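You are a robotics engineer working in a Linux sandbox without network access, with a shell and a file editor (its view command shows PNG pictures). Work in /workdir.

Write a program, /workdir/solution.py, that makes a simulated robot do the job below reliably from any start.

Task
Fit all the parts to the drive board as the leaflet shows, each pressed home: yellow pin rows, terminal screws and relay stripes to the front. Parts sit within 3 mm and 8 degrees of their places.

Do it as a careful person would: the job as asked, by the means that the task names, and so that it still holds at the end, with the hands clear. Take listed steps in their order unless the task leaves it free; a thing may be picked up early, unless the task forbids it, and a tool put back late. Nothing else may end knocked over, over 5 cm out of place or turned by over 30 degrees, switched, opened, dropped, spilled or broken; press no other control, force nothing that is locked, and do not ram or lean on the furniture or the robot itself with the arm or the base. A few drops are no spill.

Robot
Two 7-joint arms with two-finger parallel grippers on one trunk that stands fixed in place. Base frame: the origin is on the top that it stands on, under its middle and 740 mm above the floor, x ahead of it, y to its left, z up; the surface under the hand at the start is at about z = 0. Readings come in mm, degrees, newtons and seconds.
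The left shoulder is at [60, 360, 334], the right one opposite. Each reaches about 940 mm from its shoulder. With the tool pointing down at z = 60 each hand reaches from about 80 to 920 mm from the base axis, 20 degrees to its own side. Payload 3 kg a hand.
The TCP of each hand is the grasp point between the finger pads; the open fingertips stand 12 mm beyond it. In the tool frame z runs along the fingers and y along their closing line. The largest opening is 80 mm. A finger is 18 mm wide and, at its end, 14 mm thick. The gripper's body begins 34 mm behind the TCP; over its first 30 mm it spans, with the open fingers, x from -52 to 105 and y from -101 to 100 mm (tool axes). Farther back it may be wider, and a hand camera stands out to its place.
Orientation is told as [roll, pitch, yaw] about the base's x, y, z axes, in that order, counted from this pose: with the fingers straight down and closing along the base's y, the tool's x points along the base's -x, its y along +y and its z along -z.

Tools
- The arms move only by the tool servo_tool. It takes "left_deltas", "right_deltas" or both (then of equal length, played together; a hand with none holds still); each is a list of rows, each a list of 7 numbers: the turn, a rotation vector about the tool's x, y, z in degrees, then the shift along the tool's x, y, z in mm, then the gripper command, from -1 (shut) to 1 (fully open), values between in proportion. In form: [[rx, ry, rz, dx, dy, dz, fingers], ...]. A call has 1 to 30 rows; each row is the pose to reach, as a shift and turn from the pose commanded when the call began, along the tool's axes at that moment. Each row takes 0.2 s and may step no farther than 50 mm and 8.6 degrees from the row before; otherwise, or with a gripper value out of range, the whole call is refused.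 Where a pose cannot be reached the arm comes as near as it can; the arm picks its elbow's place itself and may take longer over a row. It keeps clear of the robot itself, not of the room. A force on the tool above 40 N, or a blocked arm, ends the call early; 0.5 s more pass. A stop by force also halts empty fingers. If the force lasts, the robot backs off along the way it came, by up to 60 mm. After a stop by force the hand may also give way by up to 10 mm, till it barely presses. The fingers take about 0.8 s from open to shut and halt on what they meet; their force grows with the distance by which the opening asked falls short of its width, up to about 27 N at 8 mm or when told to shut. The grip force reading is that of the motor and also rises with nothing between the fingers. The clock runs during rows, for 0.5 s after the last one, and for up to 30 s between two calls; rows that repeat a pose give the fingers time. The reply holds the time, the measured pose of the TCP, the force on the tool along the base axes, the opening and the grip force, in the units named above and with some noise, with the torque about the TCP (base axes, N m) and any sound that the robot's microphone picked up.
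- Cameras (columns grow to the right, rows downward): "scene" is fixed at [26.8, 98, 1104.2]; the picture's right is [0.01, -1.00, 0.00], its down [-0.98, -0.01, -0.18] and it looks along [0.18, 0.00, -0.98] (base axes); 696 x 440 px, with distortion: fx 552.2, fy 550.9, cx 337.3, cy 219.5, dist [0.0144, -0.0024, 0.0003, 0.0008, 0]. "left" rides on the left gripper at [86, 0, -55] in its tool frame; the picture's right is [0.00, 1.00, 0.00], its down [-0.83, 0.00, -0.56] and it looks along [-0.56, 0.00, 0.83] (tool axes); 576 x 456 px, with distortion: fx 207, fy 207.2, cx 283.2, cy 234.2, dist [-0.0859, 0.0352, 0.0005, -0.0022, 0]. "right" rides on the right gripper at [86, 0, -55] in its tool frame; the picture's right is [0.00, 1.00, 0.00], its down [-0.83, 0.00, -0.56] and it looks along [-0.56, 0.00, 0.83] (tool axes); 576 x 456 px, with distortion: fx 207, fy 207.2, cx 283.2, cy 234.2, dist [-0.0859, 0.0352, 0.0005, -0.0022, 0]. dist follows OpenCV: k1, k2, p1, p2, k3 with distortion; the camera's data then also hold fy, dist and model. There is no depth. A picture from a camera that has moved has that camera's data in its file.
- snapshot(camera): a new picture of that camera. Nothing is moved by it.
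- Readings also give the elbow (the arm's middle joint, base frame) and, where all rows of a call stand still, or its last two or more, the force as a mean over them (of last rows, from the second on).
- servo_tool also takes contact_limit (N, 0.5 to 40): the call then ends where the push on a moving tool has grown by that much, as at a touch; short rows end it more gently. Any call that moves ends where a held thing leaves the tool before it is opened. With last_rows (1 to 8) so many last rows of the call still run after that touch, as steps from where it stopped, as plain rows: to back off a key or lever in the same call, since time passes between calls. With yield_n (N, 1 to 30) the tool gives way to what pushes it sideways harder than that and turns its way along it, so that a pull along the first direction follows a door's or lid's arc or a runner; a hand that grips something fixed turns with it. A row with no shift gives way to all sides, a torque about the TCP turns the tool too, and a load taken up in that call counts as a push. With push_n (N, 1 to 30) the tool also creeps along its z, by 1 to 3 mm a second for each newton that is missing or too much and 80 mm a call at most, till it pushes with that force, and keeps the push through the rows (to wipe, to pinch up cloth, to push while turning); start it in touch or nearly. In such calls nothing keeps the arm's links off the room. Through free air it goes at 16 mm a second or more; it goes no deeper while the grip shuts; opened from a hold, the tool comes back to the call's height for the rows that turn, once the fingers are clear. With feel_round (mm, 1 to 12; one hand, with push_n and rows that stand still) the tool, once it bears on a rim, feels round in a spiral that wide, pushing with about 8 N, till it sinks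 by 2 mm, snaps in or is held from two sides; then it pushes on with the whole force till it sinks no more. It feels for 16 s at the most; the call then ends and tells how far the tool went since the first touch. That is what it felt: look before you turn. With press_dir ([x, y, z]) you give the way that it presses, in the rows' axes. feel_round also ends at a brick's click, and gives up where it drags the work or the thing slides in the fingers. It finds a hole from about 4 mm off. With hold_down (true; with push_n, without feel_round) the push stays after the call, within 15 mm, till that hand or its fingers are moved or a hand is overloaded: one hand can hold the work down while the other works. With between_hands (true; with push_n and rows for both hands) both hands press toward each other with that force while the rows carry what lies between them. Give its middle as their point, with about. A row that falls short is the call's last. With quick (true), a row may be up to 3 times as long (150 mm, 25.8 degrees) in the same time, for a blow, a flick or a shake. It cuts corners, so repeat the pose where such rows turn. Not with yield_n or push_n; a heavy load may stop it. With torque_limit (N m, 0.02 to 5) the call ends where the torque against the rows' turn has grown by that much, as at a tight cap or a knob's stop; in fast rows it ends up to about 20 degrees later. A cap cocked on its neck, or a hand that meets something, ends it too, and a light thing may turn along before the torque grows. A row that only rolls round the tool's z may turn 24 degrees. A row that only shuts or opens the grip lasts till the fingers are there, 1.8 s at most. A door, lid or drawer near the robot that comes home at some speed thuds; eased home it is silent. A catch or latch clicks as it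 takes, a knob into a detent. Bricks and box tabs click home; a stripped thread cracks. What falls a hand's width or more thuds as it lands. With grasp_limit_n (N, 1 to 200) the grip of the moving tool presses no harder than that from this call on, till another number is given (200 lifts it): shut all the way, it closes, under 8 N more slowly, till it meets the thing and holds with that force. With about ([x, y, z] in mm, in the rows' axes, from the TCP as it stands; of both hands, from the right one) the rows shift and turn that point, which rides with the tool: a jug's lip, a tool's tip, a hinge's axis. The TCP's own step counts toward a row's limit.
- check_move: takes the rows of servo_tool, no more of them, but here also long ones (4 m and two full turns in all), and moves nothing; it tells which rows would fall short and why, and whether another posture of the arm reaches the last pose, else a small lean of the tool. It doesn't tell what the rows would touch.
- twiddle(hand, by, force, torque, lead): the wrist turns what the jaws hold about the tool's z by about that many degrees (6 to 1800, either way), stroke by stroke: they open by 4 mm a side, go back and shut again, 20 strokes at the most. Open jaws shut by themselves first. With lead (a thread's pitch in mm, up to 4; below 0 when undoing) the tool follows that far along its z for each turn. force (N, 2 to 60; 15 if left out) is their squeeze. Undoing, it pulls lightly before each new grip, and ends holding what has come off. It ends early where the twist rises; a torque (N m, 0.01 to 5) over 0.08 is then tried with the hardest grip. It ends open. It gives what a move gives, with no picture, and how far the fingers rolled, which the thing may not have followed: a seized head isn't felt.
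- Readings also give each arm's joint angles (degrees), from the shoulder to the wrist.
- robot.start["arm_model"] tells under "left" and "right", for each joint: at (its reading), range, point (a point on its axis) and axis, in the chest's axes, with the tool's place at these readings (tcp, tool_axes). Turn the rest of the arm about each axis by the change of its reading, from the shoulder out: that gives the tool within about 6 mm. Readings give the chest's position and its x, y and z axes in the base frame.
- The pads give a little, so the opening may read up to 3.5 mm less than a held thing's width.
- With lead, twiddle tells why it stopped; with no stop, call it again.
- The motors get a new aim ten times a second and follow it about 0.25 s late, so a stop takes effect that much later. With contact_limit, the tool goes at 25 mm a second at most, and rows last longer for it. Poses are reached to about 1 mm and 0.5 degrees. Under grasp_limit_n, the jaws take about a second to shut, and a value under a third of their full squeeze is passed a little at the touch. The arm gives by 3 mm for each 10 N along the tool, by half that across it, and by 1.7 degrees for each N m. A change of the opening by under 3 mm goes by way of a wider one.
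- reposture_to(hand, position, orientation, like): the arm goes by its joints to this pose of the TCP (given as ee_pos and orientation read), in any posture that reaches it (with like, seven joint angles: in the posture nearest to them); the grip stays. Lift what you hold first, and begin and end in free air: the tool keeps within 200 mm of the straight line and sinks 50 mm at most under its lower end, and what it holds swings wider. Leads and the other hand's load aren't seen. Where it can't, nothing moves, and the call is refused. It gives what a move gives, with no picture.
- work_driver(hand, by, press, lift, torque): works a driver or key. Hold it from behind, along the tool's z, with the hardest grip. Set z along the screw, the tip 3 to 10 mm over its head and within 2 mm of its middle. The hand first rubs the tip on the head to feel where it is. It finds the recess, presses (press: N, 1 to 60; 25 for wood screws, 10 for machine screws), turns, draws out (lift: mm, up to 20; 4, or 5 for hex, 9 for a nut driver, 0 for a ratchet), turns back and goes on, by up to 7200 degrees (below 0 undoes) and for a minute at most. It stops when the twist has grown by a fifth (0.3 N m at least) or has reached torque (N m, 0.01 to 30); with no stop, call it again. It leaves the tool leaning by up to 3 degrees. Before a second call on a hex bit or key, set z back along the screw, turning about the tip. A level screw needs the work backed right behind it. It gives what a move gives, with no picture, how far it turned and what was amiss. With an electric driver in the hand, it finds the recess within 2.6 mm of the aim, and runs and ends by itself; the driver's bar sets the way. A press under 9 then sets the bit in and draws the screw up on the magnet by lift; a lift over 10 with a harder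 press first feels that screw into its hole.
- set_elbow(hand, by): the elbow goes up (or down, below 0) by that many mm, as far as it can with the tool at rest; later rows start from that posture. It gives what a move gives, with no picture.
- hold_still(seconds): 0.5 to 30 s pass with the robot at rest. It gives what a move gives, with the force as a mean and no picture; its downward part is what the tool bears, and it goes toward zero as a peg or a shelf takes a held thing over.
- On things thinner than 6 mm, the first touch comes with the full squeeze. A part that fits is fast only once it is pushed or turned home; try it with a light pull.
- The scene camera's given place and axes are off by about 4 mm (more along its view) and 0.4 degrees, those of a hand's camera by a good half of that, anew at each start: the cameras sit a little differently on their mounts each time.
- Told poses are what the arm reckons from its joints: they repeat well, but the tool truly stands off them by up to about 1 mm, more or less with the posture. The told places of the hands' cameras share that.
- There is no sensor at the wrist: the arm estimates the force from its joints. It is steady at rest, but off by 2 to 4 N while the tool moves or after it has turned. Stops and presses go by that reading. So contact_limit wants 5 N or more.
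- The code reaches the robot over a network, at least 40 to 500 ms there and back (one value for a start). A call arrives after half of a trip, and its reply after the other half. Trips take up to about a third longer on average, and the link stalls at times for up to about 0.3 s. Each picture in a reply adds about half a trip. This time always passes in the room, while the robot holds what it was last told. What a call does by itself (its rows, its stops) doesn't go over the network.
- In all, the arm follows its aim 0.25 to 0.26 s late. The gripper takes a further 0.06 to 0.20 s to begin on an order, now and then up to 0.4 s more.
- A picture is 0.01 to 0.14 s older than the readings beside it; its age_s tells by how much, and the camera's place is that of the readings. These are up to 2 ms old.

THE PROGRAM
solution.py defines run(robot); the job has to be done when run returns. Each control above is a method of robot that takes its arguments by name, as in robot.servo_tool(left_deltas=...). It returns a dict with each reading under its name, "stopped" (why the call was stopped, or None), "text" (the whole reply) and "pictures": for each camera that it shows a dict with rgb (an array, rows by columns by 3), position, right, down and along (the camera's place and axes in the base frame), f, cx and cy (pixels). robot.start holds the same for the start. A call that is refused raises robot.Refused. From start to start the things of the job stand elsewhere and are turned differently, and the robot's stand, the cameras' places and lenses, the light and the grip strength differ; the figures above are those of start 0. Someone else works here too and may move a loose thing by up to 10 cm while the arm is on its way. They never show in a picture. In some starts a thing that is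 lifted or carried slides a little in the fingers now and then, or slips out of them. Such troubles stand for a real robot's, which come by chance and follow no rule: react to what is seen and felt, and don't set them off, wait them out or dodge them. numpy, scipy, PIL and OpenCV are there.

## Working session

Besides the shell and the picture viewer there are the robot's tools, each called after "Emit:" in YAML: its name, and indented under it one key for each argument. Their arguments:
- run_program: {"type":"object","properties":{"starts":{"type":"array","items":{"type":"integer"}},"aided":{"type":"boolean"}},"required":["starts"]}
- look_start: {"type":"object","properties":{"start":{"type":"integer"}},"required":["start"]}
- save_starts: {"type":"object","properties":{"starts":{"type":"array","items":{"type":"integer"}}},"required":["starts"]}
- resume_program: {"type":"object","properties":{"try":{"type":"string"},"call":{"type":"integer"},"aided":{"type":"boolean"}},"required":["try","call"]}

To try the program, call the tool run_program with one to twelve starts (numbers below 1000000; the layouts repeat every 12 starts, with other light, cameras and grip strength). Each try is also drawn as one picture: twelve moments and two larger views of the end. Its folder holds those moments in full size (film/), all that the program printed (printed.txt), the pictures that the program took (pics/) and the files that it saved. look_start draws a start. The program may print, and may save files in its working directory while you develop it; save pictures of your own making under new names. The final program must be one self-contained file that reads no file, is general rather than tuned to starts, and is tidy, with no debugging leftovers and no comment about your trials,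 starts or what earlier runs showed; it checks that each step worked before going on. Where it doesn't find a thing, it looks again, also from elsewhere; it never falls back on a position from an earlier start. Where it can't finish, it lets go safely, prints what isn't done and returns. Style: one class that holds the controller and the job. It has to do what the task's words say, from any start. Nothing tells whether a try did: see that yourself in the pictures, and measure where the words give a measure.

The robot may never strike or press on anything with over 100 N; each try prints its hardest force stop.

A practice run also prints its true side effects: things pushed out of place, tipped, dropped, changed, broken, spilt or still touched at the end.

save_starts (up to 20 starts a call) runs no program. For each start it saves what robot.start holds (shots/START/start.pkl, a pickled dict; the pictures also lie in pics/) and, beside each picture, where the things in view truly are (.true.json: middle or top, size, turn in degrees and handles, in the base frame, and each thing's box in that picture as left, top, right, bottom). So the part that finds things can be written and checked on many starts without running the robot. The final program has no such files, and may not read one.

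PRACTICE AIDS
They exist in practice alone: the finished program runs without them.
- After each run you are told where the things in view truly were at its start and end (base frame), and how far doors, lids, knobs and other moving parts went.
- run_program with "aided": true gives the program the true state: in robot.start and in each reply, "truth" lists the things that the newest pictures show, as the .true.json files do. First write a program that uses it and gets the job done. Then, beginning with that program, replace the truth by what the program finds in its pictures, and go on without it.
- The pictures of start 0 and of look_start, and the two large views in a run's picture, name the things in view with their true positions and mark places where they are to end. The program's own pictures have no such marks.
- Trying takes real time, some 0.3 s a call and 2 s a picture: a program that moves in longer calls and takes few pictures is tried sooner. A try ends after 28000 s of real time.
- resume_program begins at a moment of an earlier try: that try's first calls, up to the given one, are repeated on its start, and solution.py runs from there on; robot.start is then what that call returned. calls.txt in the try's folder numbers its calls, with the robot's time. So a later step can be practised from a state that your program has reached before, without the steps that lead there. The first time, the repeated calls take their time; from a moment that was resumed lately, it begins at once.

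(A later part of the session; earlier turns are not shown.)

```bash
cd /workdir && cat src/c_board.py src/d_parts.py src/e_vision.py
```

```text
# ---------------------------------------------------------------- the drive board
# Its frame lies in the middle of its face, with x to the right and y to the back.

BOARD_HEIGHT = 21.5
BOARD_HALF = (112, 75)
LABELS = (  # the print on the board: text, x, y, width, height
    ('MOTOR A', -84.3, 43.5, 26.5, 4.1), ('MOTOR B', -44.6, 43.5, 26.3, 4.1), ('MOTOR C', -4.3, 43.5, 26.7, 4.1),
    ('DRIVER A', -84.05, -5.1, 27.8, 4.1), ('DRIVER B', -44.3, -5., 27.6, 4.1), ('DRIVER C', -4.1, -4.9, 27.6, 4.1),
    ('RELAY A', 42.1, 34.7, 24.7, 4.1), ('RELAY B', 41.9, -9.2, 24.4, 4.1), ('12 V IN', 89.5, 43.6, 19.1, 4.1),
    ('10 A', 89.7, 6.95, 11.6, 4.1), ('15 A', 89.65, -24.95, 11.6, 4.1), ('20 A', 89.4, -56.9, 11.9, 4.1),
    ('PROCESSOR', -65.85, -59.6, 28.6, 3.2), ('GYRO', -8.2, -55.85, 17., 4.1), ('RADIO', 42.05, -57.1, 18., 4.1),
    ('BALL', -91.5, -69.35, 16., 4.6), ('ROBOT', -70.5, -69.3, 22., 4.6), ('DRIVE', -49., -69.25, 18.2, 4.6),
    ('BOARD', -26.6, -69.25, 22., 4.6), ('REV C', -2.65, -69.2, 18.5, 4.6))
PRINT_STEP = .33
SOCKETS = [  # in the leaflet's order, with how deep the part goes in
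    Record(name=name, x=x, y=y, length=length, width=width, height=height, depth=depth)
    for name, places, length, width, height, depth in (
        ('white radio module', [(42, -42)], 28, 22, 8.5, 6),
        ('purple gyro module', [(-8, -42)], 20.5, 19.5, 8.5, 6),
        ('blue processor module', [(-66, -42)], 43, 27, 8.5, 6),
        ('red driver module', [(-84, 8), (-44, 8), (-4, 8)], 23, 17, 8.5, 6),
        ('yellow blade fuse', [(90, -46)], 21, 7.5, 8.5, 6.5),
        ('blue blade fuse', [(90, -14)], 21, 7.5, 8.5, 6.5),
        ('red blade fuse', [(90, 18)], 21, 7.5, 8.5, 6.5),
        ('orange terminal plug', [(90, 54)], 13, 11.6, 8.5, 8),
        ('green terminal plug', [(-84, 54), (-44, 54), (-4, 54)], 18, 11.6, 8.5, 8),
        ('black relay', [(42, 52), (42, 8)], 18, 25, 10.5, 9))
    for x, y in places]
SOCKET_BOXES = boxes_of([(s.x - s.length / 2, s.x + s.length / 2, s.y - s.width / 2, s.y + s.width / 2, 0, s.height)
                         for s in SOCKETS])
BOARD_BOXES = boxes_of([(-142, 142, -85, 85, -BOARD_HEIGHT, -15.5), (-112, 112, -75, 75, -1.6, 0),
                        (111, 127, -56, 56, -15.5, 3), (-127, -111, -56, 56, -15.5, 3)])


@functools.cache
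def print_of(text, width, height):
    """A label as it looks from above."""
    sheet = Image.new('L', (700, 120))
    ImageDraw.Draw(sheet).text((10, 10), text, 255, ImageFont.load_default(72), stroke_width=2)
    ink = np.array(sheet.crop(sheet.getbbox()), np.float32)
    size, rim = np.array(ink.shape[::-1]), 30
    grid = plane(np.eye(4), width / 2 + 1, height / 2 + 1, PRINT_STEP)[..., :2] / (width, -height)
    return sample(cv2.GaussianBlur(np.pad(ink, rim), None, 4), grid * size + (size - 1) / 2 + rim)


def peak_of(scores):
    """The best score of a map and its offset from the middle (rightward, upward), between the cells."""
    row, column = np.add(np.unravel_index(scores[1:-1, 1:-1].argmax(), np.subtract(scores.shape, 2)), 1)
    before, best, after = np.transpose([scores[row, column - 1:column + 2], scores[row - 1:row + 2, column]])
    between = np.clip((before - after) / np.minimum(before - 2 * best + after, -1e-6) / 2, -1, 1)
    return best[0], ((column, row) + between - np.array(scores.shape[::-1]) // 2) * (1, -1)


def find_labels(view, board, reach):
    """The labels that a view shows near their places: their spots on the board and the rays to them."""
    found = []
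    for text, x, y, width, height in LABELS:
        pixels = project(view, plane(board @ shift(x, y, 0), width / 2 + 1 + reach, height / 2 + 1 + reach, PRINT_STEP))
        patch = sample(view.rgb, pixels)[..., 0].astype(np.float32)
        score, offset = peak_of(cv2.matchTemplate(patch, print_of(text, width, height), cv2.TM_CCOEFF_NORMED))
        spot = board @ shift(*(x, y) + offset * PRINT_STEP, 0)
        if score > .62 and in_sight(view, project(view, plane(spot, width / 2 + 2, 4, 2))).all():
            found.append(((x, y, 0), sample(view.lens.rays, project(view, spot[:3, 3])[None, None])[0, 0]))
    return found


def calibration(views, board, reach):
    """Corrects an arm's frame and its camera's mount so that its views agree on the board's print.

    Returns both and the number of labels that agree.
    """
    found = [(view.told, *label) for view in views for label in find_labels(view, board, reach)]
    if not found:
        return np.eye(4), np.eye(4), 0
    told, spots, rays = (np.array(column) for column in zip(*found))
    doubt = np.array([.1, .1, 5, 30, 30, 2, .4, .4, .4, 3, 3, 3])

    def misses(x):
        cameras = nudge(x[:6]) @ inverse(board) @ told @ nudge(x[6:])
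        local = np.einsum('nij,ni->nj', cameras[:, :3, :3], spots - cameras[:, :3, 3])
        return local[:, :2] - rays[:, :2] * local[:, 2:]

    x = np.zeros(12)
    for spread in (reach, reach / 2, 2., 1., .5, .5):
        weights = 1 / (1 + dot(misses(x), misses(x))[:, None] / spread ** 2)
        x = least_squares(lambda x: np.r_[(misses(x) * weights).ravel() / .4, x / doubt], x).x
    agreed = (np.linalg.norm(misses(x), axis=1) < .8).sum()
    return board @ nudge(x[:6]) @ inverse(board), nudge(x[6:]), agreed


# ---------------------------------------------------------------- the parts
# A part's frame lies in the middle of its lower end and is turned like the board's when it is fitted.
# Its looks are rows of (colour, x0, x1, y0, y1, z0, z1).

COLOURS = dict(
    blue=(20, 62, 155), purple=(95, 42, 135), beige=(205, 190, 170), red=(175, 22, 20), yellow=(215, 168, 28),
    orange=(215, 100, 30), green=(68, 165, 78), black=(35, 34, 34), silver=(200, 198, 195), gold=(200, 165, 105))
PITCH = 2.54


def block(colour, x, y, length, width, z0, z1):
    return colour, x - length / 2, x + length / 2, y - width / 2, y + width / 2, z0, z1


def module(colour, length, rows, pins, *fittings):
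    looks = [block(colour, 0, 0, length, rows + PITCH, 8.5, 10.1)]
    for strip, y in (('yellow', -rows / 2), ('black', rows / 2)):
        looks += [block(strip, 0, y, pins * PITCH, 2.3, *heights) for heights in ((6, 8.5), (10.1, 10.9))]
        looks += [block('gold', (pin - (pins - 1) / 2) * PITCH, y, .7, .7, 0, 6) for pin in range(pins)]
    return looks + [block(*fitting) for fitting in fittings]


def plug(colour, poles):
    looks = [block(colour, 0, 0, poles * 5 - .2, 12, 8, 20), block(colour, 0, -1, poles * 5 - 1.6, 5, 0, 8),
             block(colour, 0, 2.5, poles * 5 - 4.6, 2, 0, 8)]
    for x in (np.arange(poles) - (poles - 1) / 2) * 5:
        looks += [block('silver', x, -6.3, 3, .8, 13.2, 16), block('black', x, 1.35, 3, 4.3, 20, 20.05),
                  block('silver', x, 2.3, 2.6, 1.4, 20, 20.1)]
    return looks


def fuse(colour):
    return [block(colour, 0, 0, 18.5, 3.9, 6.5, 17.2), block(colour, 0, 0, 18.5, 5.3, 17.2, 18.7),
            block('silver', -4.6, 0, 5.2, .6, 0, 6.5), block('silver', 4.6, 0, 5.2, .6, 0, 6.5)]


def relay():
    return [block('black', 0, 0, 15.2, 22.8, 9, 35), block('silver', 0, -8, 13.5, 4.8, 35, 35.1),
            block('silver', 0, 7.5, 6.3, .8, 0, 9), block('silver', 0, .5, 6.3, .8, 0, 9),
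            block('gold', -4.5, -7, .8, 4.8, 0, 9), block('gold', 4.5, -7, .8, 4.8, 0, 9)]


LOOKS = {
    'blue processor module': module('blue', 45, 22.86, 16, ('black', 2, 0, 9, 9, 10.1, 11.5),
                                    ('silver', -19.4, 0, 7.4, 9, 10.1, 13), ('silver', -9, 3.9, 3.7, 3.4, 10.1, 11.3)),
    'purple gyro module': module('purple', 21, 15.24, 7, ('black', -4, 0, 4.1, 4.6, 10.1, 11)),
    'white radio module': module('beige', 30, 17.78, 10, ('silver', -5, 0, 16, 12.2, 10.1, 12.5)),
    'red driver module': module('red', 20.6, 12.7, 8, ('silver', -2, 0, 9, 9, 10.1, 12.7),
                                *[('silver', 2 * fin - 2, 0, 1, 9, 12.7, 22.3) for fin in range(-2, 3)],
                                ('silver', 7.2, 0, 2.7, 2.7, 10.1, 11.4)),
    'yellow blade fuse': fuse('yellow'), 'blue blade fuse': fuse('blue'), 'red blade fuse': fuse('red'),
    'orange terminal plug': plug('orange', 2), 'green terminal plug': plug('green', 3), 'black relay': relay()}


def spread_directions(count):
    height = 1 - (2 * np.arange(count) + 1) / count
    angle = np.arange(count) * np.pi * (3 - np.sqrt(5))
    return np.column_stack([np.sqrt(1 - height ** 2) * f(angle) for f in (np.cos, np.sin)] + [height])


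SIGHTS = spread_directions(150)


@functools.cache
def model_of(name):
    """A part's blocks, and spots on its surface with the area that each shows from every side."""
    looks = LOOKS[name]
    spans = np.array([row[1:] for row in looks], np.float32).reshape(-1, 3, 2)
    low, high = spans[..., 0], spans[..., 1]
    model = Record(name=name, low=low, high=high, middle=(low.min(0) + high.max(0)) / 2,
                   colours=np.array([list(COLOURS).index(row[0]) for row in looks]),
                   corners=(low + high)[:, None] / 2 + CORNERS * (high - low)[:, None] / 2)
    model.radius = np.linalg.norm(model.corners - model.middle, axis=-1).max()
    model.boxes = boxes_of(np.c_[low.min(0), high.max(0)])
    spots = []
    for index, axis, side in itertools.product(range(len(looks)), range(3), (-1, 1)):
        size = high[index] - low[index]
        counts = np.where(np.arange(3) == axis, 1, np.ceil(size / (model.radius / 6.5))).astype(int)
        shares = (np.indices(counts).reshape(3, -1).T + .5) / counts
        shares[:, axis] = .5 + .51 * side
        area = size.prod() / size[axis] / len(shares)
        if np.median(size) > 1 and area > .5:
            spots += [(low[index] + share * size, side * area * np.eye(3)[axis], index) for share in shares]
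    spots, normals, owners = (np.array(column) for column in zip(*spots))
    shown = np.maximum(SIGHTS @ normals.T, 0)
    for index in set(owners):
        enter, leave = ray_spans(spots, SIGHTS[:, None], low[index], high[index])
        shown[enter < leave] = 0
    seen = shown.any(0)
    model.spots, model.shown = spots[seen].astype(np.float32), shown[:, seen].astype(np.float32)
    model.spot_colours = model.colours[owners[seen]]
    return model


# ---------------------------------------------------------------- telling colours apart

HUE_BINS, LIGHT_BINS = 72, 12
HUE_STEP, LIGHT_STEP, DARK = .02, .28, 30.


def hue_of(rgb):
    red, green, blue = np.moveaxis(np.asarray(rgb, np.float32), -1, 0)
    light = red + green + blue + DARK
    return (red - green) / light, ((red + green) / 2 - blue) / light, np.log(light / DARK)


def colour_bins(rgb):
    a, b, light = hue_of(rgb)
    index = (a / HUE_STEP + HUE_BINS / 2, b / HUE_STEP + HUE_BINS / 2, light / LIGHT_STEP)
    return np.ravel_multi_index([i.astype(int) for i in index], (HUE_BINS, HUE_BINS, LIGHT_BINS), mode='clip')


@functools.cache
def colour_chances():
    """For each of the parts' colours, the chance of every colour bin, from deep shade to full light."""
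    a, b, light = np.indices((HUE_BINS, HUE_BINS, LIGHT_BINS)) + .5
    a, b, total = (a - HUE_BINS / 2) * HUE_STEP, (b - HUE_BINS / 2) * HUE_STEP, DARK * np.expm1(light * LIGHT_STEP)
    chances = []
    for rgb in COLOURS.values():
        gain = total / sum(rgb)
        mean_a, mean_b, _ = hue_of(gain[..., None] * rgb)
        spread = .025 + .13 * np.hypot(mean_a, mean_b) + 1 / (total + DARK)
        beyond = np.maximum(np.abs(np.log(gain / .45)) - .9, 0) / .4
        chance = np.exp(-((a - mean_a) ** 2 + (b - mean_b) ** 2) / spread ** 2 / 2 - beyond ** 2 / 2) / spread ** 2
        chances.append(chance.ravel() / chance.sum())
    return np.array(chances, np.float32)


def colour_evidence(rgb, surroundings):
    """For each of the parts' colours, how much likelier every pixel is that colour than its surroundings."""
    counts = np.bincount(colour_bins(surroundings), minlength=HUE_BINS ** 2 * LIGHT_BINS).astype(np.float32)
    counts = ndimage.gaussian_filter(counts.reshape(HUE_BINS, HUE_BINS, LIGHT_BINS), (1, 1, .8)).ravel()
    bins, rare = colour_bins(rgb), 3e-5
    return np.clip(np.log((colour_chances()[:, bins] + rare) / (counts[bins] / (counts.sum() + 1) + 2 * rare)), -2, 2)


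# ---------------------------------------------------------------- finding a part's pose

PATCH_STEP = .42


def cast(patch, pose, low, high, depth):
    """Draws boxes of a frame into the patch's depths; returns the number of the face at each pixel, or -1."""
    to_boxes = (inverse(pose) @ patch.pose).astype(np.float32)
    corners = carry(inverse(to_boxes), (low + high)[:, None] / 2 + CORNERS * (high - low)[:, None] / 2)
    pixels = corners[..., :2] / np.maximum(corners[..., 2:], 1e-3) * patch.focal + patch.half
    frames = np.clip(np.c_[pixels.min(1), pixels.max(1) + 1], 0, len(depth)).astype(int)
    inverted = 1 / (np.tensordot(to_boxes[:3, :3], patch.rays, 1) + np.float32(1e-9))
    low, high = ((bound - to_boxes[:3, 3]).astype(np.float32)[..., None, None] for bound in (low, high))
    faces = np.full(depth.shape, -1)
    for index, (x0, y0, x1, y1) in enumerate(frames):
        if x0 < x1 and y0 < y1:
            a, b = low[index] * inverted[:, y0:y1, x0:x1], high[index] * inverted[:, y0:y1, x0:x1]
            enters = np.minimum(a, b)
            enter = enters.max(0)
            hit = (enter < np.minimum(np.maximum(a, b).min(0), depth[y0:y1, x0:x1])) & (enter > 0)
            np.copyto(depth[y0:y1, x0:x1], enter, where=hit)
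            np.copyto(faces[y0:y1, x0:x1], 3 * index + np.where(enters[2] == enter, 2, enters[1] == enter), where=hit)
    return faces


def patch_of(view, middle, radius, others):
    """What a view shows round a point, as if the camera were aimed at it, with the depth of known boxes."""
    along = middle - view.pose[:3, 3]
    distance, half = np.linalg.norm(along), int(radius / PATCH_STEP)
    right = unit(np.cross(view.pose[:3, :3] @ (.3, 1, 0), along))
    patch = Record(pose=view.pose.copy(), half=half, focal=distance / PATCH_STEP)
    patch.pose[:3, :3] = np.column_stack([right, np.cross(unit(along), right), unit(along)])
    rows, columns = (np.indices((2 * half + 1,) * 2) - half) / patch.focal
    patch.rays = np.array([columns, rows, np.ones_like(rows)], np.float32)
    pixels = project(view, carry(patch.pose, np.moveaxis(patch.rays, 0, -1)))
    patch.rgb = cv2.remap(view.rgb, pixels.astype(np.float32), None, cv2.INTER_CUBIC, borderMode=cv2.BORDER_REPLICATE)
    patch.valid = in_sight(view, pixels)
    patch.tone = np.sqrt(patch.rgb + np.float32(12))
    patch.softness = max(.5, .7 / np.linalg.norm(pixels[half, half] - pixels[half, half + 1]))
    wide = project(view, carry(patch.pose, np.moveaxis(patch.rays[:, ::2, ::2], 0, -1) * (1.5, 1.5, 1)))
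    ring = (np.hypot(rows, columns)[::2, ::2] * patch.focal > .55 * half) & in_sight(view, wide)
    patch.evidence = colour_evidence(blurred(patch.rgb, .7), sample(view.rgb, wide)[ring]) * patch.valid
    patch.depth = np.full(rows.shape, 1e4, np.float32)
    patch.regions = np.zeros(rows.shape, int)
    for pose, size in zip(*others):
        faces = cast(patch, pose, -size[None], size[None], patch.depth)
        patch.regions[faces >= 0] = faces[faces >= 0] + patch.regions.max() + 1
    patch.regions = np.unique(patch.regions, return_inverse=True)[1].reshape(rows.shape)
    return patch


def blurred(image, spread):
    return cv2.GaussianBlur(image, None, spread)


def colour_scores(model, rotations, middles, patches, maps):
    """For many poses of a part, the evidence of its colours where it would be seen."""
    scores, spots = 0., (model.spots - model.middle).T
    for patch, evidence in zip(patches, maps):
        axes, away = patch.pose[:3, :3].astype(np.float32), (middles - patch.pose[:3, 3]).astype(np.float32)
        local = (axes.T @ rotations) @ spots + (away @ axes)[..., None]
        scale = np.float32(patch.focal) / local[:, 2]
        column, row = (np.clip(local[:, i] * scale + (patch.half + .5), 0, 2 * patch.half).astype(int) for i in (0, 1))
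        pixel = row * len(patch.depth) + column
        sight = (np.einsum('nij,ni->nj', rotations, away) @ SIGHTS.T).argmin(1)
        shown = model.shown[sight] * (local[:, 2] < patch.depth.take(pixel) + 2)
        scores = scores + dot(shown, evidence.take(model.spot_colours * patch.depth.size + pixel))
    return scores / len(patches)


def likely_poses(model, patches, middle, random, count=5):
    """The poses near a point that best explain the colours seen, found among all ways to lie."""
    rests = [np.eye(4)] + [turn(axis, angle) for axis, angle in ((X, 90), (X, -90), (Y, 90), (Y, -90), (X, 180))]
    rotations = np.array([(turn(Z, yaw) @ rest)[:3, :3] for rest in rests for yaw in range(0, 360, 15)])
    rotations = np.concatenate([rotations, Rotation.random(160, random).as_matrix()]).astype(np.float32)
    middles = np.tile(middle, (len(rotations), 1))
    for stage, (reach, swing, kept) in enumerate(((2, 10, 100), (1.2, 7, 40), (.8, 4, 20), (.4, 2.5, count))):
        maps = [np.array([blurred(layer, reach / PATCH_STEP * .6) for layer in patch.evidence]) for patch in patches]
        if stage == 0:
            spots = middle + random.uniform(-8, 8, (600, 3))
            scores = colour_scores(model, rotations[random.integers(len(rotations), size=600)], spots, patches, maps)
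            middles[:] = np.median(spots[np.argsort(-scores)[:12]], 0)
        tries = max(4, 500 // len(rotations))
        for _ in range(4):
            steps = random.normal(size=(len(rotations), tries, 6)) * random.uniform(.3, 1, (len(rotations), tries, 1))
            steps[:, 0] = 0
            turns = Rotation.from_rotvec(steps.reshape(-1, 6)[:, :3] * swing, degrees=True).as_matrix()
            rotations = turns.astype(np.float32) @ rotations.repeat(tries, 0)
            middles = (middles[:, None] + steps[..., 3:] * reach).reshape(-1, 3)
            scores = colour_scores(model, rotations, middles, patches, maps)
            best = scores.reshape(-1, tries).argmax(1) + np.arange(0, len(scores), tries)
            rotations, middles, scores = rotations[best], middles[best], scores[best]
        order = np.argsort(-scores)
        alike = np.einsum('aij,bij->ab', rotations[order], rotations[order]) > 1 + 2 * np.cos(np.radians(20))
        order = order[~np.tril(alike, -1).any(1)][:kept]
        rotations, middles = rotations[order], middles[order]
    poses = np.tile(np.eye(4), (len(middles), 1, 1))
    poses[:, :3, :3], poses[:, :3, 3] = rotations, middles - rotations @ model.middle
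    return poses


def painted(patch, regions):
    """The patch as it would look with these regions, each in the smoothly changing tone that it shows."""
    cell, count = 5, regions.max() + 1
    rims = cv2.morphologyEx(regions.astype(np.uint8), cv2.MORPH_GRADIENT, np.ones((3, 3), np.uint8)) > 0
    cells = np.arange(len(regions)) // cell
    size = cells[-1] + 1
    slots = ((cells[:, None] * size + cells) * count + regions).ravel()
    weights = (np.where(rims, .15, 1.) * patch.valid + 1e-4).ravel()
    sums = [np.bincount(slots, weights * values, size * size * count) for values in (*patch.tone.reshape(-1, 3).T, 1)]
    sums = [blurred(layer.reshape(size, size, count).astype(np.float32), 1.3).ravel()[slots] for layer in sums]
    return (np.stack(sums[:3], -1) / sums[3][:, None]).reshape(patch.tone.shape)


def drawn(model, pose, patch):
    """The part's colour at each pixel (or -1), the depths, and the patch's regions with the part in it."""
    depth = patch.depth + np.float32(1.5)
    faces = cast(patch, pose, model.low, model.high, depth)
    kinds = np.unique(model.colours, return_inverse=True)[1]
    regions = np.where(faces < 0, patch.regions, patch.regions.max() + 1 + 3 * kinds[faces // 3] + faces % 3)
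    return np.where(faces < 0, -1, model.colours[faces // 3]), depth, regions


def aligned(model, pose, patches, spreads=(2.2,) * 3 + (1.3,) * 4 + (.7,) * 4, doubt=(30,) * 3 + (10,) * 3):
    """Moves a pose till the part's edges lie on those seen. The doubt holds it back, along the part's axes."""
    moved, hold = np.zeros(6), np.diag(1 / np.square(doubt))
    for spread in spreads:
        curvature, slope = hold.copy(), -hold @ moved
        for patch in patches:
            colours, depth, regions = drawn(model, pose, patch)
            guess = blurred(painted(patch, regions), np.hypot(spread, patch.softness))
            window = np.ones((2 * int(spread + patch.softness + .8) + 1,) * 2, np.uint8)
            nearest = cv2.erode(np.where(colours < 0, np.float32(1e5), depth), window)
            used = (nearest < cv2.erode(patch.depth, window) + 1.5) & patch.valid
            if used.sum() < 50:
                continue
            miss = (blurred(patch.tone, spread) - guess)[used]
            across, down = (cv2.Sobel(guess, -1, *way, scale=1 / 8)[used] for way in ((1, 0), (0, 1)))
            rays, distance = patch.rays[:, used].T, nearest[used][:, None]
            to_part = shift(-model.middle) @ inverse(pose) @ patch.pose
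            pull = np.stack([-across, -down, across * rays[:, :1] + down * rays[:, 1:2]], -1)
            pull = (pull * (patch.focal / distance)[..., None]) @ to_part[:3, :3].T
            arms = np.radians(carry(to_part, rays * distance))[:, None]
            rates = np.concatenate([np.cross(arms, pull), pull], -1)
            squares = dot(miss, miss)
            weights = 1 / (squares + 4 * np.median(squares) + .5 * (dot(across, across) + dot(down, down)) + .01)
            weighted = (rates * weights[:, None, None] / 30).reshape(-1, 6).T
            curvature += weighted @ rates.reshape(-1, 6)
            slope += weighted @ miss.ravel() * 1.6
        step = np.linalg.solve(curvature, slope)
        step /= max(1, np.abs(step / (5, 5, 5, 1, 1, 1)).max())
        moved += step
        pose = pose @ shift(model.middle) @ nudge(step) @ shift(-model.middle)
    return pose


def judged(model, pose, patches):
    """How well a pose explains the patches: by its edges, by its colours, and both together."""
    edges = colour = area = 0.
    for patch in patches:
        colours, _, regions = drawn(model, pose, patch)
        seen = blurred(patch.tone, .7)
        misses = [seen - blurred(painted(patch, r), np.hypot(.7, patch.softness)) for r in (patch.regions, regions)]
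        without, with_part = (np.log(dot(miss, miss) + .3) for miss in misses)
        edges += (without - with_part)[patch.valid].sum()
        shown = (colours >= 0) & patch.valid
        colour += np.take_along_axis(patch.evidence, colours[None], 0)[0][shown].sum()
        area += shown.sum()
    return Record(model=model, pose=pose, edges=edges / (area + 50), colour=colour / (area + 50),
                  score=(edges + colour) * PATCH_STEP ** 2 / len(patches))
```

```bash
cd /workdir && cat src/f_room.py devwrap.py mock.py mk.sh e7.py e8.py; head -c 600 truthlit.py; echo; tail -n 15 truthlit.py | cut -c1-300
```

```text
# ---------------------------------------------------------------- the table and what stands on it

MAP_STEP = 4.
TALLEST = 280
PAD_HEIGHT = 14.5


def table_cells(height, step=MAP_STEP):
    """A level grid of points over all that the arms can reach."""
    return plane(shift(400, 100, height), 520, 900, step)


def disc(width, step=MAP_STEP):
    return cv2.getStructuringElement(cv2.MORPH_ELLIPSE, (int(width / step) | 1,) * 2)


def opened(mask, width, step=MAP_STEP):
    """The mask without what is narrower than a width."""
    return cv2.morphologyEx(mask.astype(np.uint8), cv2.MORPH_OPEN, disc(width, step)) > 0


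def closed(mask, width, step=MAP_STEP):
    return ~opened(~mask, width, step)


def pieces(mask):
    """The connected pieces of a mask, the largest first."""
    labels, count = ndimage.label(mask)
    return [labels == k + 1 for k in np.argsort(-np.bincount(labels.ravel())[1:])]


def rectangle(points):
    """The pose and the half sizes of the least level rectangle round some points, its long side along x."""
    (x, y), size, angle = cv2.minAreaRect(points[:, :2].astype(np.float32))
    return shift(x, y, 0) @ turn(Z, angle + 90 * (size[0] < size[1])), np.sort(size)[::-1] / 2


def block_over(points, top, rim=0.):
    pose, (x, y) = rectangle(points)
    return boxes_of([(-x - rim, x + rim, -y - rim, y + rim, 0, top)], pose)


def masked(view, boxes, spheres=()):
    """The view without what some boxes and the arms' spheres hide."""
    eye, rays = view.pose[:3, 3], unit(view.lens.rays[2::4, 2::4] @ view.pose[:3, :3].T)
    hidden = np.isfinite(ray_reach(eye, rays, boxes))
    for centres in spheres:
        tangents = np.sqrt(np.abs(dot(centres - eye, centres - eye) - (SPHERE_RADIUS + 6) ** 2))
        hidden |= (rays @ (centres - eye).T > tangents).any(-1)
    hidden = cv2.resize(hidden.astype(np.float32), view.lens.size) > 0
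    return Record(**{**vars(view), 'clear': view.clear * ~hidden})


def tints(view):
    """How blue, how green and how light each pixel is."""
    a, b, light = hue_of(blurred(view.rgb.astype(np.float32), 1.))
    return -a - b, b / 2 - .75 * a, light


def share(views, pictures, points, unseen=0.):
    """At each point of a grid, the mean of the pictures that show it, near ones weighing more."""
    total, weight = 1e-12 * unseen, 1e-12
    for view, picture in zip(views, pictures):
        pixels = project(view, points)
        near = in_sight(view, pixels) / dot(points - view.pose[:3, 3], points - view.pose[:3, 3])
        total, weight = total + near * sample(picture.astype(np.float32), pixels), weight + near
    return total / weight


def table_tints(views):
    """The views' tints, told from the table's, which is the bluest of the large pale surfaces that a camera sees."""
    blue, green, light = np.stack([tints(view) for view in views], 1)
    pale = (np.abs(green) < .045) & (blue < .24) & (light > 1.7) & np.array([view.clear > 0 for view in views])
    for hand in {view.hand for view in views}:
        own = np.array([view.hand == hand for view in views])
        table = pale[own] & (blue[own] > np.percentile(blue[own][pale[own]], 92) - .05)
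        blue[own] -= np.median(blue[own][table])
        green[own] -= np.median(green[own][table])
    return zip(blue, green, light)


def table_pictures(views):
    """Where each view shows the bare table."""
    pictures = []
    for blue, green, light in table_tints(views):
        alike = (blue > -.055) & (blue < .13) & (np.abs(blurred(green, 1.5)) < .022)
        even = cv2.morphologyEx(light, cv2.MORPH_GRADIENT, disc(3, 1)) < .22
        pictures.append(opened(alike & even, 7, 1))
    return pictures


def find_walls(views):
    """The table, and walls just beyond its far edge and its ends."""
    cells = table_cells(0)
    table = opened(share(views, table_pictures(views), cells) > .5, 30)
    xs, ys = cells[0, table.sum(0) * MAP_STEP > 50, 0], cells[table.sum(1) * MAP_STEP > 100, 0, 1]
    far, left, right = xs.max(initial=650) + 8, ys.max(initial=520) + 18, ys.min(initial=-760) - 18
    return boxes_of([(-900, 1500, -1500, 1500, -200, 0), (far, 1500, -1500, 1500, 0, 2000),
                     (-900, 1500, left, 1500, 0, 2000), (-900, 1500, -1500, right, 0, 2000)])


def find_board(views):
    """The rough pose of the one green face of the board's size, or None."""
    cells = table_cells(BOARD_HEIGHT)
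    green = share(views, [tints(view)[1] > .08 for view in views], cells) > .5
    for piece in pieces(opened(closed(green, 24), 60)):
        pose, half = rectangle(cells[piece])
        if np.abs(half - BOARD_HALF).max() < 12:
            return shift(0, 0, BOARD_HEIGHT) @ pose @ turn(Z, 180 * (pose[0, 1] < 0))
    return None


def find_pads(views):
    """The pink foam pads."""
    pictures = [(green < -.018) & (green > -.13) & (blue < -.04) & (blue > -.45) for blue, green, _ in table_tints(views)]
    cells, pads = table_cells(PAD_HEIGHT), []
    for piece in pieces(opened(closed(share(views, pictures, cells) > .4, 30), 100)):
        near = plane(shift(cells[piece].mean(0)), 130, 130, 1.)
        pink = share(views, pictures, near)
        pink = opened(closed(opened(pink > .65 * np.median(pink[70:190, 70:190]), 9, 1), 40, 1), 40, 1)
        pads += [block_over(near[piece], PAD_HEIGHT) for piece in pieces(pink)[:1]]
    return joined(*pads)


def covered(cells, boxes, rim):
    """Which points of a grid lie within a rim of some boxes."""
    return (sphere_gaps(cells, rim, boxes) <= 0).any(-1)


def blocks_over(points, top):
    """Boxes that cover a patch of points closely."""
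    pose, half = rectangle(points)
    local = carry(inverse(pose), points)[:, :2]
    if np.linalg.norm(local[:, None] - CORNERS[::2, :2] * half, axis=-1).min(0).max() < 70:
        return block_over(points, top, 2)
    return joined(blocks_over(points[local[:, 0] < 0], top), blocks_over(points[local[:, 0] >= 0], top))


def find_clutter(views, known):
    """Boxes, layer on layer, round whatever else hides the table from the views and is larger than a part."""
    views = [masked(view, known) for view in views]
    pictures, cells, layer, boxes = table_pictures(views), table_cells(1), 40, []
    bare = [share(views, pictures, table_cells(height), unseen=height == 0) for height in range(0, TALLEST, layer)]
    table = cells[opened(bare[0] > .5, 30) & (share(views, pictures, cells) > 0)]
    on_table = ((cells >= table.min(0) - (0, 100, 0)) & (cells <= table.max(0) + (300, 100, 0))).all(-1)
    standing = opened((bare[0] < .3) & on_table & ~covered(cells, known, 20), 38)
    standing = ndimage.binary_propagation(standing & (bare[1] < .25), mask=standing)
    for number, through in enumerate(bare):
        standing &= closed(through < .25, 30)
        boxes += [blocks_over(cells[piece], (number + 1) * layer) for piece in pieces(opened(standing, 10))]
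    return joined(*boxes)


# ======================= development wrapper =======================
import time, pickle, copy
np.set_printoptions(suppress=True, precision=1, linewidth=200, legacy='1.25')
LOG = open('log.txt', 'w')
def log(*a): print(*a, file=LOG, flush=True)
def show(T): return '%s %s' % (T[:3, 3].round(1), Rotation.from_matrix(T[:3, :3]).as_euler('xyz', degrees=True).round(1))
class Spy:
    def __init__(self, robot):
        self.robot, self.start, self.Refused, self.n, self.tape = robot, robot.start, robot.Refused, 0, open('tape.pk', 'wb')
        self.t0 = time.time(); self.truth = robot.start.get('truth'); self.keep('start', {}, robot.start)
    def keep(self, name, kw, r):
        if isinstance(r, dict): r = {**r, 'pictures': {c: {k: v for k, v in p.items() if k != 'rgb'} for c, p in r.get('pictures', {}).items()}}
        pickle.dump((self.n, name, kw, r), self.tape); self.tape.flush()
    def __getattr__(self, name):
        def call(**kw):
            self.n += 1
            try: r = getattr(self.robot, name)(**kw)
            except self.Refused as e:
                log('  #%d' % self.n, name, 'REFUSED', {k: np.round(v) if k != 'hand' and 'deltas' not in k else '' for k, v in kw.items()}, e); self.keep(name, kw, str(e)); raise
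            self.keep(name, kw, r)
            if r.get('truth'): self.truth = r['truth']
            if 'time' in r:
                h = kw.get('hand') or ('left' if 'left_deltas' in kw else 'right')
                extra = {k: v for k, v in r.items() if not k.startswith(('left', 'right', 'chest', 'stop', 'hardest', 'head')) and k not in ('text', 'time', 'truth', 'pictures')}
                dq = ''
                if 'like' in kw: dq = np.abs(np.array(r[h + '_joint angles']) - kw['like']).max().round()
                elif name == 'servo_tool':
                    a = self.job; q = followed(h, a.joints()[None], np.array([a.arm.aim @ nudge(np.array(row)) for row in kw[h + '_deltas']]))[0][0, -1]
                    dq = np.abs(q - r[h + '_joint angles']).max().round()
                log('  #%d' % self.n, name[:5], h[0], len(kw.get(h + '_deltas', '')), r[h + '_ee_pos'], r[h + '_orientation'], [round(x) for x in r[h + '_joint angles']], 'dq', dq, 'F', r[h + '_force'], 'w', r[h + '_grip_width'], r[h + '_grasp_force'], r['stopped'] or '', 't', r['time'], int(time.time() - self.t0), int(time.process_time()), extra or '')
            return r
        return call
def slim(x):
    if isinstance(x, Record) and hasattr(x, 'rgb') and hasattr(x, 'number'): return dict(view=x.number, hand=x.hand, pose=x.pose, told=x.told, clear=cv2.imencode('.png', x.clear)[1])
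    if isinstance(x, Record) and hasattr(x, 'spots'): return dict(model=x.name)
    if isinstance(x, Record): return Record(**{k: slim(v) for k, v in vars(x).items() if k not in ('lens', 'patches')})
    if isinstance(x, (list, tuple)): return type(x)(slim(v) for v in x)
    return x
class Dev(Assembler):
    def __init__(self, robot):
        super().__init__(Spy(robot)); self.robot.job = self; self.events = open('events.pk', 'wb')
    def snapshot(self, picture=None):
        v = super().snapshot(picture); v.number = self.robot.n if picture is None else 0
        return v
    def event(self, kind, **kw):
        pickle.dump(slim(Record(kind=kind, n=self.robot.n, walls=self.walls, clutter=self.clutter, supports=self.supports, board=self.board, things=self.things, **kw)), self.events); self.events.flush()
_init = Setback.__init__
def _logged(self, *a): log('SETBACK', *a); _init(self, *a)
Setback.__init__ = _logged
import sys,os
os.makedirs('/tmp/mock',exist_ok=True)
from dev import start
src=open('/workdir/solution.py').read(); os.chdir('/tmp/mock'); exec(compile(src,'/workdir/solution.py','exec'))
class Mock:
    class Refused(Exception): pass
    def __init__(s,n):
        s.start=start(n); s.r=dict(s.start); s.q={h:np.array(s.r[h+'_joint angles']) for h in HANDS}; s.r['stopped']=None; s.r.pop('arm_model')
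    def upd(s,h):
        T=arm_shape(h,s.q[h])[0][0]; s.r=dict(s.r,pictures={}); s.r[h+'_joint angles']=s.q[h].tolist(); s.r[h+'_ee_pos']=T[:3,3].round(1).tolist(); s.r[h+'_orientation']=Rotation.from_matrix((T@DOWN)[:3,:3]).as_euler('xyz',degrees=True).round(1).tolist(); return s.r
    def servo_tool(s,**kw):
        h='left' if 'left_deltas' in kw else 'right'; rows=np.array(kw[h+'_deltas']); T=arm_shape(h,s.q[h])[0][0]
        s.q[h]=followed(h,s.q[h][None],np.array([T@nudge(r) for r in rows]))[0][0,-1]; s.r[h+'_grip_width']=(rows[-1,6]+1)*40; return s.upd(h)
    def reposture_to(s,hand,like,**kw): s.q[hand]=np.array(like); return s.upd(hand)
    def snapshot(s,camera):
        C=arm_shape(camera,s.q[camera])[0][0]@CAMERA
        return dict(pictures={camera:dict(s.start['pictures'][camera],position=C[:3,3],right=C[:3,0],down=C[:3,1],along=C[:3,2])})
if __name__=='__main__':
    _w=[550,550,550,550,800,650,750,700,750,650,650,650][int(sys.argv[1])%12]; find_walls=lambda v:boxes_of([(-900,1500,-1500,1500,-200,0),(730-50*(_w in(700,800)),1500,-1500,1500,0,2000),(-900,1500,_w,1500,0,2000)])
    run(Mock(int(sys.argv[1]))); print(open('log.txt').read())
cat src/*.py devwrap.py truthlit.py "$1" > solution.py
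def run(robot):
    j = Dev(robot)
    high, near = j.survey()
    log('board', show(j.board), [(show(a.frame), show(a.mount), np.mean(a.offsets,0)) for a in j.arms])
    j.event('survey', high=high, near=near)
    j.things = true_things(layout_of(robot)); left = list(j.things)
    while left:
        t = left.pop(np.argmin([np.linalg.norm(t.middle - j.arm.aim[:3, 3]) + 1e4 * (j.arms_for(t.middle)[0] is not j.arm) for t in left]))
        log('PART', t.truth); views = []
        for k in range(4):
            try:
                j.use(j.arms_for(t.middle)[0]); views.append(j.look_at(np.maximum(t.middle,(-999,-999,4)), 85, views, subject=t))
            except Setback: pass
        j.event('part', views=views, truth=t.truth)
def run(robot):
    j = Dev(robot); j.overview(); j.things = true_things(layout_of(robot))
    R = np.random.default_rng(int(robot.start['right_ee_pos'][0] * 10)); out = []
    for arm, c, n in ((0, (60, 360), 16), (0, (0, 0), 4), (0, (60, -360), 5), (1, (60, 360), 7)):
        a = j.arms[arm]; done = 0
        try: j.use(a)
        except Setback: continue
        for k in range(3000):
            if done >= n: break
            own = arm == 0 and c[1] == 360
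            F = shift(*c, 0) @ turn(Z, R.uniform(-70, 30) if own else R.uniform(-90, 90))
            T = F @ shift(R.uniform(170, 260), 0, R.uniform(80, 120)) @ turn(Y, R.uniform(-5, 50)) @ turn(X, R.uniform(-30, 30)) @ turn(Z, R.uniform(0, 360)) @ DOWN
            Q = postures(a.name, T, margin=7)
            if not len(Q) or tool_gap(T[None], j.riding(), j.obstacles(), 60)[0] < 55: continue
            Q = Q[(j.slack(a, Q) > 38) & (np.abs(Q[:, 2]) < 70)]
            if not len(Q): continue
            try:
                if not j.swing(Q[(np.linalg.norm(Q - j.joints(), axis=1) + R.normal(size=len(Q)) * 30).argmin()]): continue
            except Setback: continue
            done += 1
            for rep in range(2):
                rows = []
                for m in range(6):
                    d = F[:3, :3] @ (-R.uniform(80, 170), R.uniform(-50, 50), R.uniform(-90, 0))
                    rows += [[*(j.arm.aim[:3, :3].T @ (F[:3, :3] @ (R.uniform(-10, 10, 3) + (0, 12 * own, 0)))), *(j.arm.aim[:3, :3].T @ d), -1], [0, 0, 0, 0, 0, 0, -1]]
                try: r = j.robot.check_move(**{a.name + '_deltas': np.array(rows, float).tolist()})
                except j.robot.Refused: continue
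                out.append(dict(hand=a.name, c=c, aim=j.arm.aim, q=j.joints(), other=j.arms[1 - arm].rest, rows=rows, r={k: v for k, v in r.items() if k not in ('truth', 'pictures')}))
            pickle.dump(out, open('checks.pk', 'wb'))
TR={0: [{'name': 'blue processor module', 'centre': [225.0, 228.0, 20.0], 'size': [46.0, 25.0, 13.0], 'yaw': -19.0, 'tilt': 5, 'foot_top_z': [11.0, 29.0]}, {'name': 'purple gyro module', 'centre': [417.0, 501.0, 5.0], 'size': [21.0, 18.0, 10.0], 'yaw': 83.0, 'tilt': 0, 'foot_top_z': [0.0, 10.0]}, {'name': 'white radio module', 'centre': [194.0, 424.0, 6.0], 'size': [30.0, 20.0, 13.0], 'yaw': -70.0, 'tilt': 0, 'foot_top_z': [0.0, 13.0]}, {'name': 'red driver module', 'centre': [445.0, 360.0, 11.0], 'size': [21.0, 15.0, 22.0], 'yaw': 20.0, 'tilt': 0, 'foot_top_z': [0.0, 22.0]}, {'name': 'green t
TR={0: [{'name': 'blue processor module', 'centre': [225.0, 228.0, 20.0], 'size': [46.0, 25.0, 13.0], 'yaw': -19.0, 'tilt': 5, 'foot_top_z': [11.0, 29.0]}, {'name': 'purple gyro module', 'centre': [417.0, 501.0, 5.0], 'size': [21.0, 18.0, 10.0], 'yaw': 83.0, 'tilt': 0, 'foot_top_z': [0.0, 10.0]}, {'
def layout_of(robot):
    return max(TR,key=lambda L:sum(np.abs(np.subtract(a['centre'],b['centre'])).max()<4 for a in TR[L] for b in robot.start['truth']))
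def true_things(L):
    out=[]
    for t in TR[L]:
        s=np.array(t['size'])/2
        if t['tilt']>20: s[:2]=s.max()*1.2
        out.append(Record(middle=np.array(t['centre']),truth=t,boxes=boxes_of([(-s[0],s[0],-s[1],s[1],0,t['foot_top_z'][1])],shift(*t['centre'][:2],0)@turn(Z,t['yaw']))))
    return out
```

```bash
cd /workdir && cat dev.py show.py; ls runs/014_start6 | head -20
```

```text
import os; os.environ["OMP_NUM_THREADS"]=os.environ["OPENBLAS_NUM_THREADS"]="1"
import glob,pickle,time,sys,json,os
_s=''.join(open(_f).read() for _f in sorted(glob.glob('/workdir/src/*.py'))); open('/tmp/all.py','w').write(_s); exec(compile(_s,'/tmp/all.py','exec'))
from show import *
np.set_printoptions(suppress=True,precision=2,linewidth=200,legacy="1.25")
_L={}
def mkview(p):
    k=(p['f'],p['cx'],p['cy'])
    if k not in _L:
        _L[k]=lens_of(p); _L[k].clear=clear_of_hand(_L[k],80) if p['f']==207 else np.ones(p['rgb'].shape[:2],np.uint8)
    return Record(rgb=p['rgb'],pose=camera_pose(p),told=camera_pose(p),lens=_L[k],clear=_L[k].clear)
def start(s): return pickle.load(open(f'/workdir/shots/{s}/start.pkl','rb'))
def closeup(v,c,half=20,n=256,up=Z):
    "virtual pinhole view aimed at c"
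    c=np.array(c,float); d=unit(c-v.pose[:3,3]); r=unit(np.cross(d,up)); u=np.cross(d,r)
    g=np.linspace(-half,half,n)
    return cv2.remap(v.rgb,project(v,c+g[None,:,None]*r+g[:,None,None]*u).astype(np.float32),None,cv2.INTER_CUBIC)
def loadv(f):
    r=pickle.load(open(f,'rb')); cam=list(r['pictures'])[0]; v=mkview(r['pictures'][cam]); v.r=r; v.hand=cam; v.name=os.path.basename(f)[:-4]
    if cam!='scene':
        v.clear=clearc(round(r['last'][cam+'_grip_width']))
        v.tool=shift(np.array(r['last'][cam+'_ee_pos'])); v.tool[:3,:3]=Rotation.from_euler('xyz',r['last'][cam+'_orientation'],degrees=True).as_matrix(); v.tool=v.tool@DOWN
    return v
def views(pat): return [loadv(f) for f in sorted(glob.glob(pat+'.pkl'))]
def calviews(pat,sub):
    V=views(pat+sub); c=pickle.load(open(pat+'.cal','rb'))
    for v in V: v.pose=c['poses'].get(v.name,shift(-c['b'])@v.pose@c['mount'])
    return V
def ortho(V,o,ex,ey,u0,u1,v0,v1,S,tick=5,gamma=.6,fingers=True):
    us=np.arange(u0,u1,S); vs=np.arange(v1,v0,-S)
    P=np.array(o)+us[None,:,None]*np.array(ex)+vs[:,None,None]*np.array(ey)
    acc=0;W=1e-9
    for v in V:
        px=project(v,P); res=np.minimum(np.linalg.norm(np.gradient(px,axis=0),axis=-1),np.linalg.norm(np.gradient(px,axis=1),axis=-1))/S
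        w=(inside(v,px,2)&~(fingers&(px[...,1]>285)&(abs(px[...,0]-283)>70))&(px[...,1]<405))*res**3
        acc=acc+cv2.remap(v.rgb,px.astype(np.float32),None,cv2.INTER_CUBIC)*w[...,None]; W=W+w[...,None]
    im=(255*(acc/W/255)**gamma).astype(np.uint8)
    for u in np.arange(np.ceil(u0/tick)*tick,u1,tick):
        x=int(round((u-u0)/S)); big=abs(u/tick)%(4 if tick==5 else 5)<.01; im[:10 if big else 5,x:x+1]=(255,255,0); im[-5:,x:x+1]=(255,255,0)
        if big: cv2.putText(im,'%g'%u,(x-8,22),0,.4,(255,255,0)); im[::8,x:x+1]=(255,0,255)
    for w in np.arange(np.ceil(v0/tick)*tick,v1,tick):
        y=int(round((v1-w)/S)); big=abs(w/tick)%(4 if tick==5 else 5)<.01; im[y:y+1,:10 if big else 5]=(255,255,0); im[y:y+1,-5:]=(255,255,0)
        if big: cv2.putText(im,'%g'%w,(12,y+4),0,.4,(255,255,0)); im[y:y+1,::8]=(255,0,255)
    return im
def sheet(name,items,n=300,cols=6):
    ims=[]
    for pat,sub,half in items:
        for v in calviews('runs/008_start'+pat,sub):
            im=closeup(v,v.r['thing']['centre'],half,n).astype(float); im=(255*np.clip(im/np.percentile(im,99.5),0,1)**.7).astype(np.uint8); cv2.putText(im,v.name[-8:],(2,14),0,.5,(255,255,0)); ims.append(im)
    save(name,grid(ims,cols))
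def overlay(model,pose,patch,k=3,n=None):
    im=patch.rgb.astype(float); im=(255*np.clip(im/max(np.percentile(im,99.5),1),0,1)**.7).astype(np.uint8); im=cv2.resize(im,None,fx=k,fy=k,interpolation=cv2.INTER_CUBIC)
    N=len(im); p=Record(pose=patch.pose,half=(N-1)/2,focal=patch.focal*k); r,c=(np.indices((N,N))-p.half)/p.focal; p.rays=np.array([c,r,1+0*r],np.float32)
    f=cast(p,pose,model.low,model.high,cv2.resize(patch.depth,(N,N),interpolation=cv2.INTER_NEAREST)+np.float32(1.5))
    e=(f!=np.roll(f,1,0))|(f!=np.roll(f,1,1)); im[e]=im[e]*.4+np.array([0,153,153]); 
    return cv2.resize(im,(n,n),interpolation=cv2.INTER_AREA) if n else im
SETS=[('12/right',4),('12/right',8),('12/right',9),('12/right',11),('12/right',12),('12/right',0),('3/left',1),('3/left',2),('3/right',5),('3/right',14),('6/left',1),('6/left',0)]
def yt(P): return np.degrees([np.arctan2(P[1,0],P[0,0]),np.arccos(np.clip(P[2,2],-1,1))])
@functools.cache
def clearc(w): return clear_of_hand([l for k,l in _L.items() if k[0]==207][0],w)
def stack(V,P):
    I=[];M=[]
    for v in V:
        px=project(v,P); I.append(sample(v.rgb,px)); M.append(in_sight(v,px))
    return np.array(I),np.array(M)

WALL=[550,550,550,550,800,650,750,700,750,650,650,650]
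def loadall(f):
    out=[]; f=open(f,'rb')
    while True:
        try: out.append(pickle.load(f))
        except Exception: return out
def events(d,kind=None):
    "events of a run folder, views restored"
    st=pickle.load(open(d+'/tape.pk','rb'))[3]
    lens={h:lens_of(dict(st['pictures'][h],rgb=np.zeros((456,576,3)))) for h in HANDS}
    files=picfiles(d)
    def fat(x):
        if isinstance(x,dict) and 'view' in x: return Record(number=x['view'],hand=x['hand'],pose=x['pose'],told=x['told'],clear=cv2.imdecode(x['clear'],0),lens=lens[x['hand']],rgb=np.ascontiguousarray(cv2.imread(files.get(x['view'],d+'/pics/000_%s.png'%x['hand']))[...,::-1]))
        if isinstance(x,dict) and 'model' in x: return model_of(x['model'])
        if isinstance(x,Record): return Record(**{k:fat(v) for k,v in vars(x).items()})
        if isinstance(x,(list,tuple)): return type(x)(fat(v) for v in x)
        return x
    return [fat(e) for e in loadall(d+'/events.pk') if kind is None or e.kind==kind]
def wire(v,B,k=2,im=None,col=(255,0,255)):
    if im is None: im=cv2.resize((255*(v.rgb/255)**.6).astype(np.uint8),None,fx=k,fy=k,interpolation=cv2.INTER_CUBIC)
    for P,h in zip(*B):
        C=carry(P,CORNERS*h)
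        for i in range(8):
            for j in range(i):
                if abs(CORNERS[i]-CORNERS[j]).sum()==2:
                    px=project(v,np.linspace(C[i],C[j],int(np.linalg.norm(C[i]-C[j])/1.5)+12)); px=((px[inside(v,px)]+.5)*k).astype(int); im[px[:,1],px[:,0]]=col
    return im
def rundirs(n): return sorted(glob.glob('/workdir/runs/%03d_start*'%n),key=lambda d:int(d.split('start')[-1])%12)
def startno(d): return int(d.split('start')[-1])
def picfiles(d):
    F=sorted(glob.glob(d+'/pics/*.png'),key=lambda f:int(os.path.basename(f).split('_')[0])); N=[n for n,name,kw,r in loadall(d+'/tape.pk') if name=='snapshot']
    return dict(zip(N,F[len(F)-len(N):]))
TR=pickle.load(open('/workdir/truth.pkl','rb'))
def topx(P): return np.stack([(1000-P[...,1])/4,(920-P[...,0])/4],-1)
def drawb(im,B,col=None):
    for P,h in zip(*B):
        top=P[2,3]+h[2]; c=col or tuple(int(x) for x in cv2.applyColorMap(np.uint8([[min(255,top*.85)]]),cv2.COLORMAP_JET)[0,0,::-1])
        cv2.polylines(im,[cv2.convexHull(topx(carry(P,CORNERS*h)).round().astype(np.int32))],True,c)
import pickle,sys,cv2,numpy as np
def load(f):
    r=pickle.load(open(f,'rb'))
    return list(r['pictures'].values())[0] if 'pictures' in r else r
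def up(im,k=2,flip=True):
    if flip: im=im[::-1,::-1]
    return cv2.resize(np.ascontiguousarray(im),None,fx=k,fy=k,interpolation=cv2.INTER_CUBIC)
def save(n,im): cv2.imwrite('/workdir/v/'+n+'.png',np.ascontiguousarray(im[:,:,::-1]) if im.ndim==3 else im)
def grid(ims,n):
    h=max(i.shape[0] for i in ims); w=max(i.shape[1] for i in ims)
    G=np.zeros((h*((len(ims)+n-1)//n),w*n,3),np.uint8)
    for k,i in enumerate(ims): G[k//n*h:k//n*h+i.shape[0],k%n*w:k%n*w+i.shape[1]]=i
    return G
calls.txt
checks.pk
events.pk
film
film.png
log.txt
pics
printed.txt
solution.py
tape.pk
```

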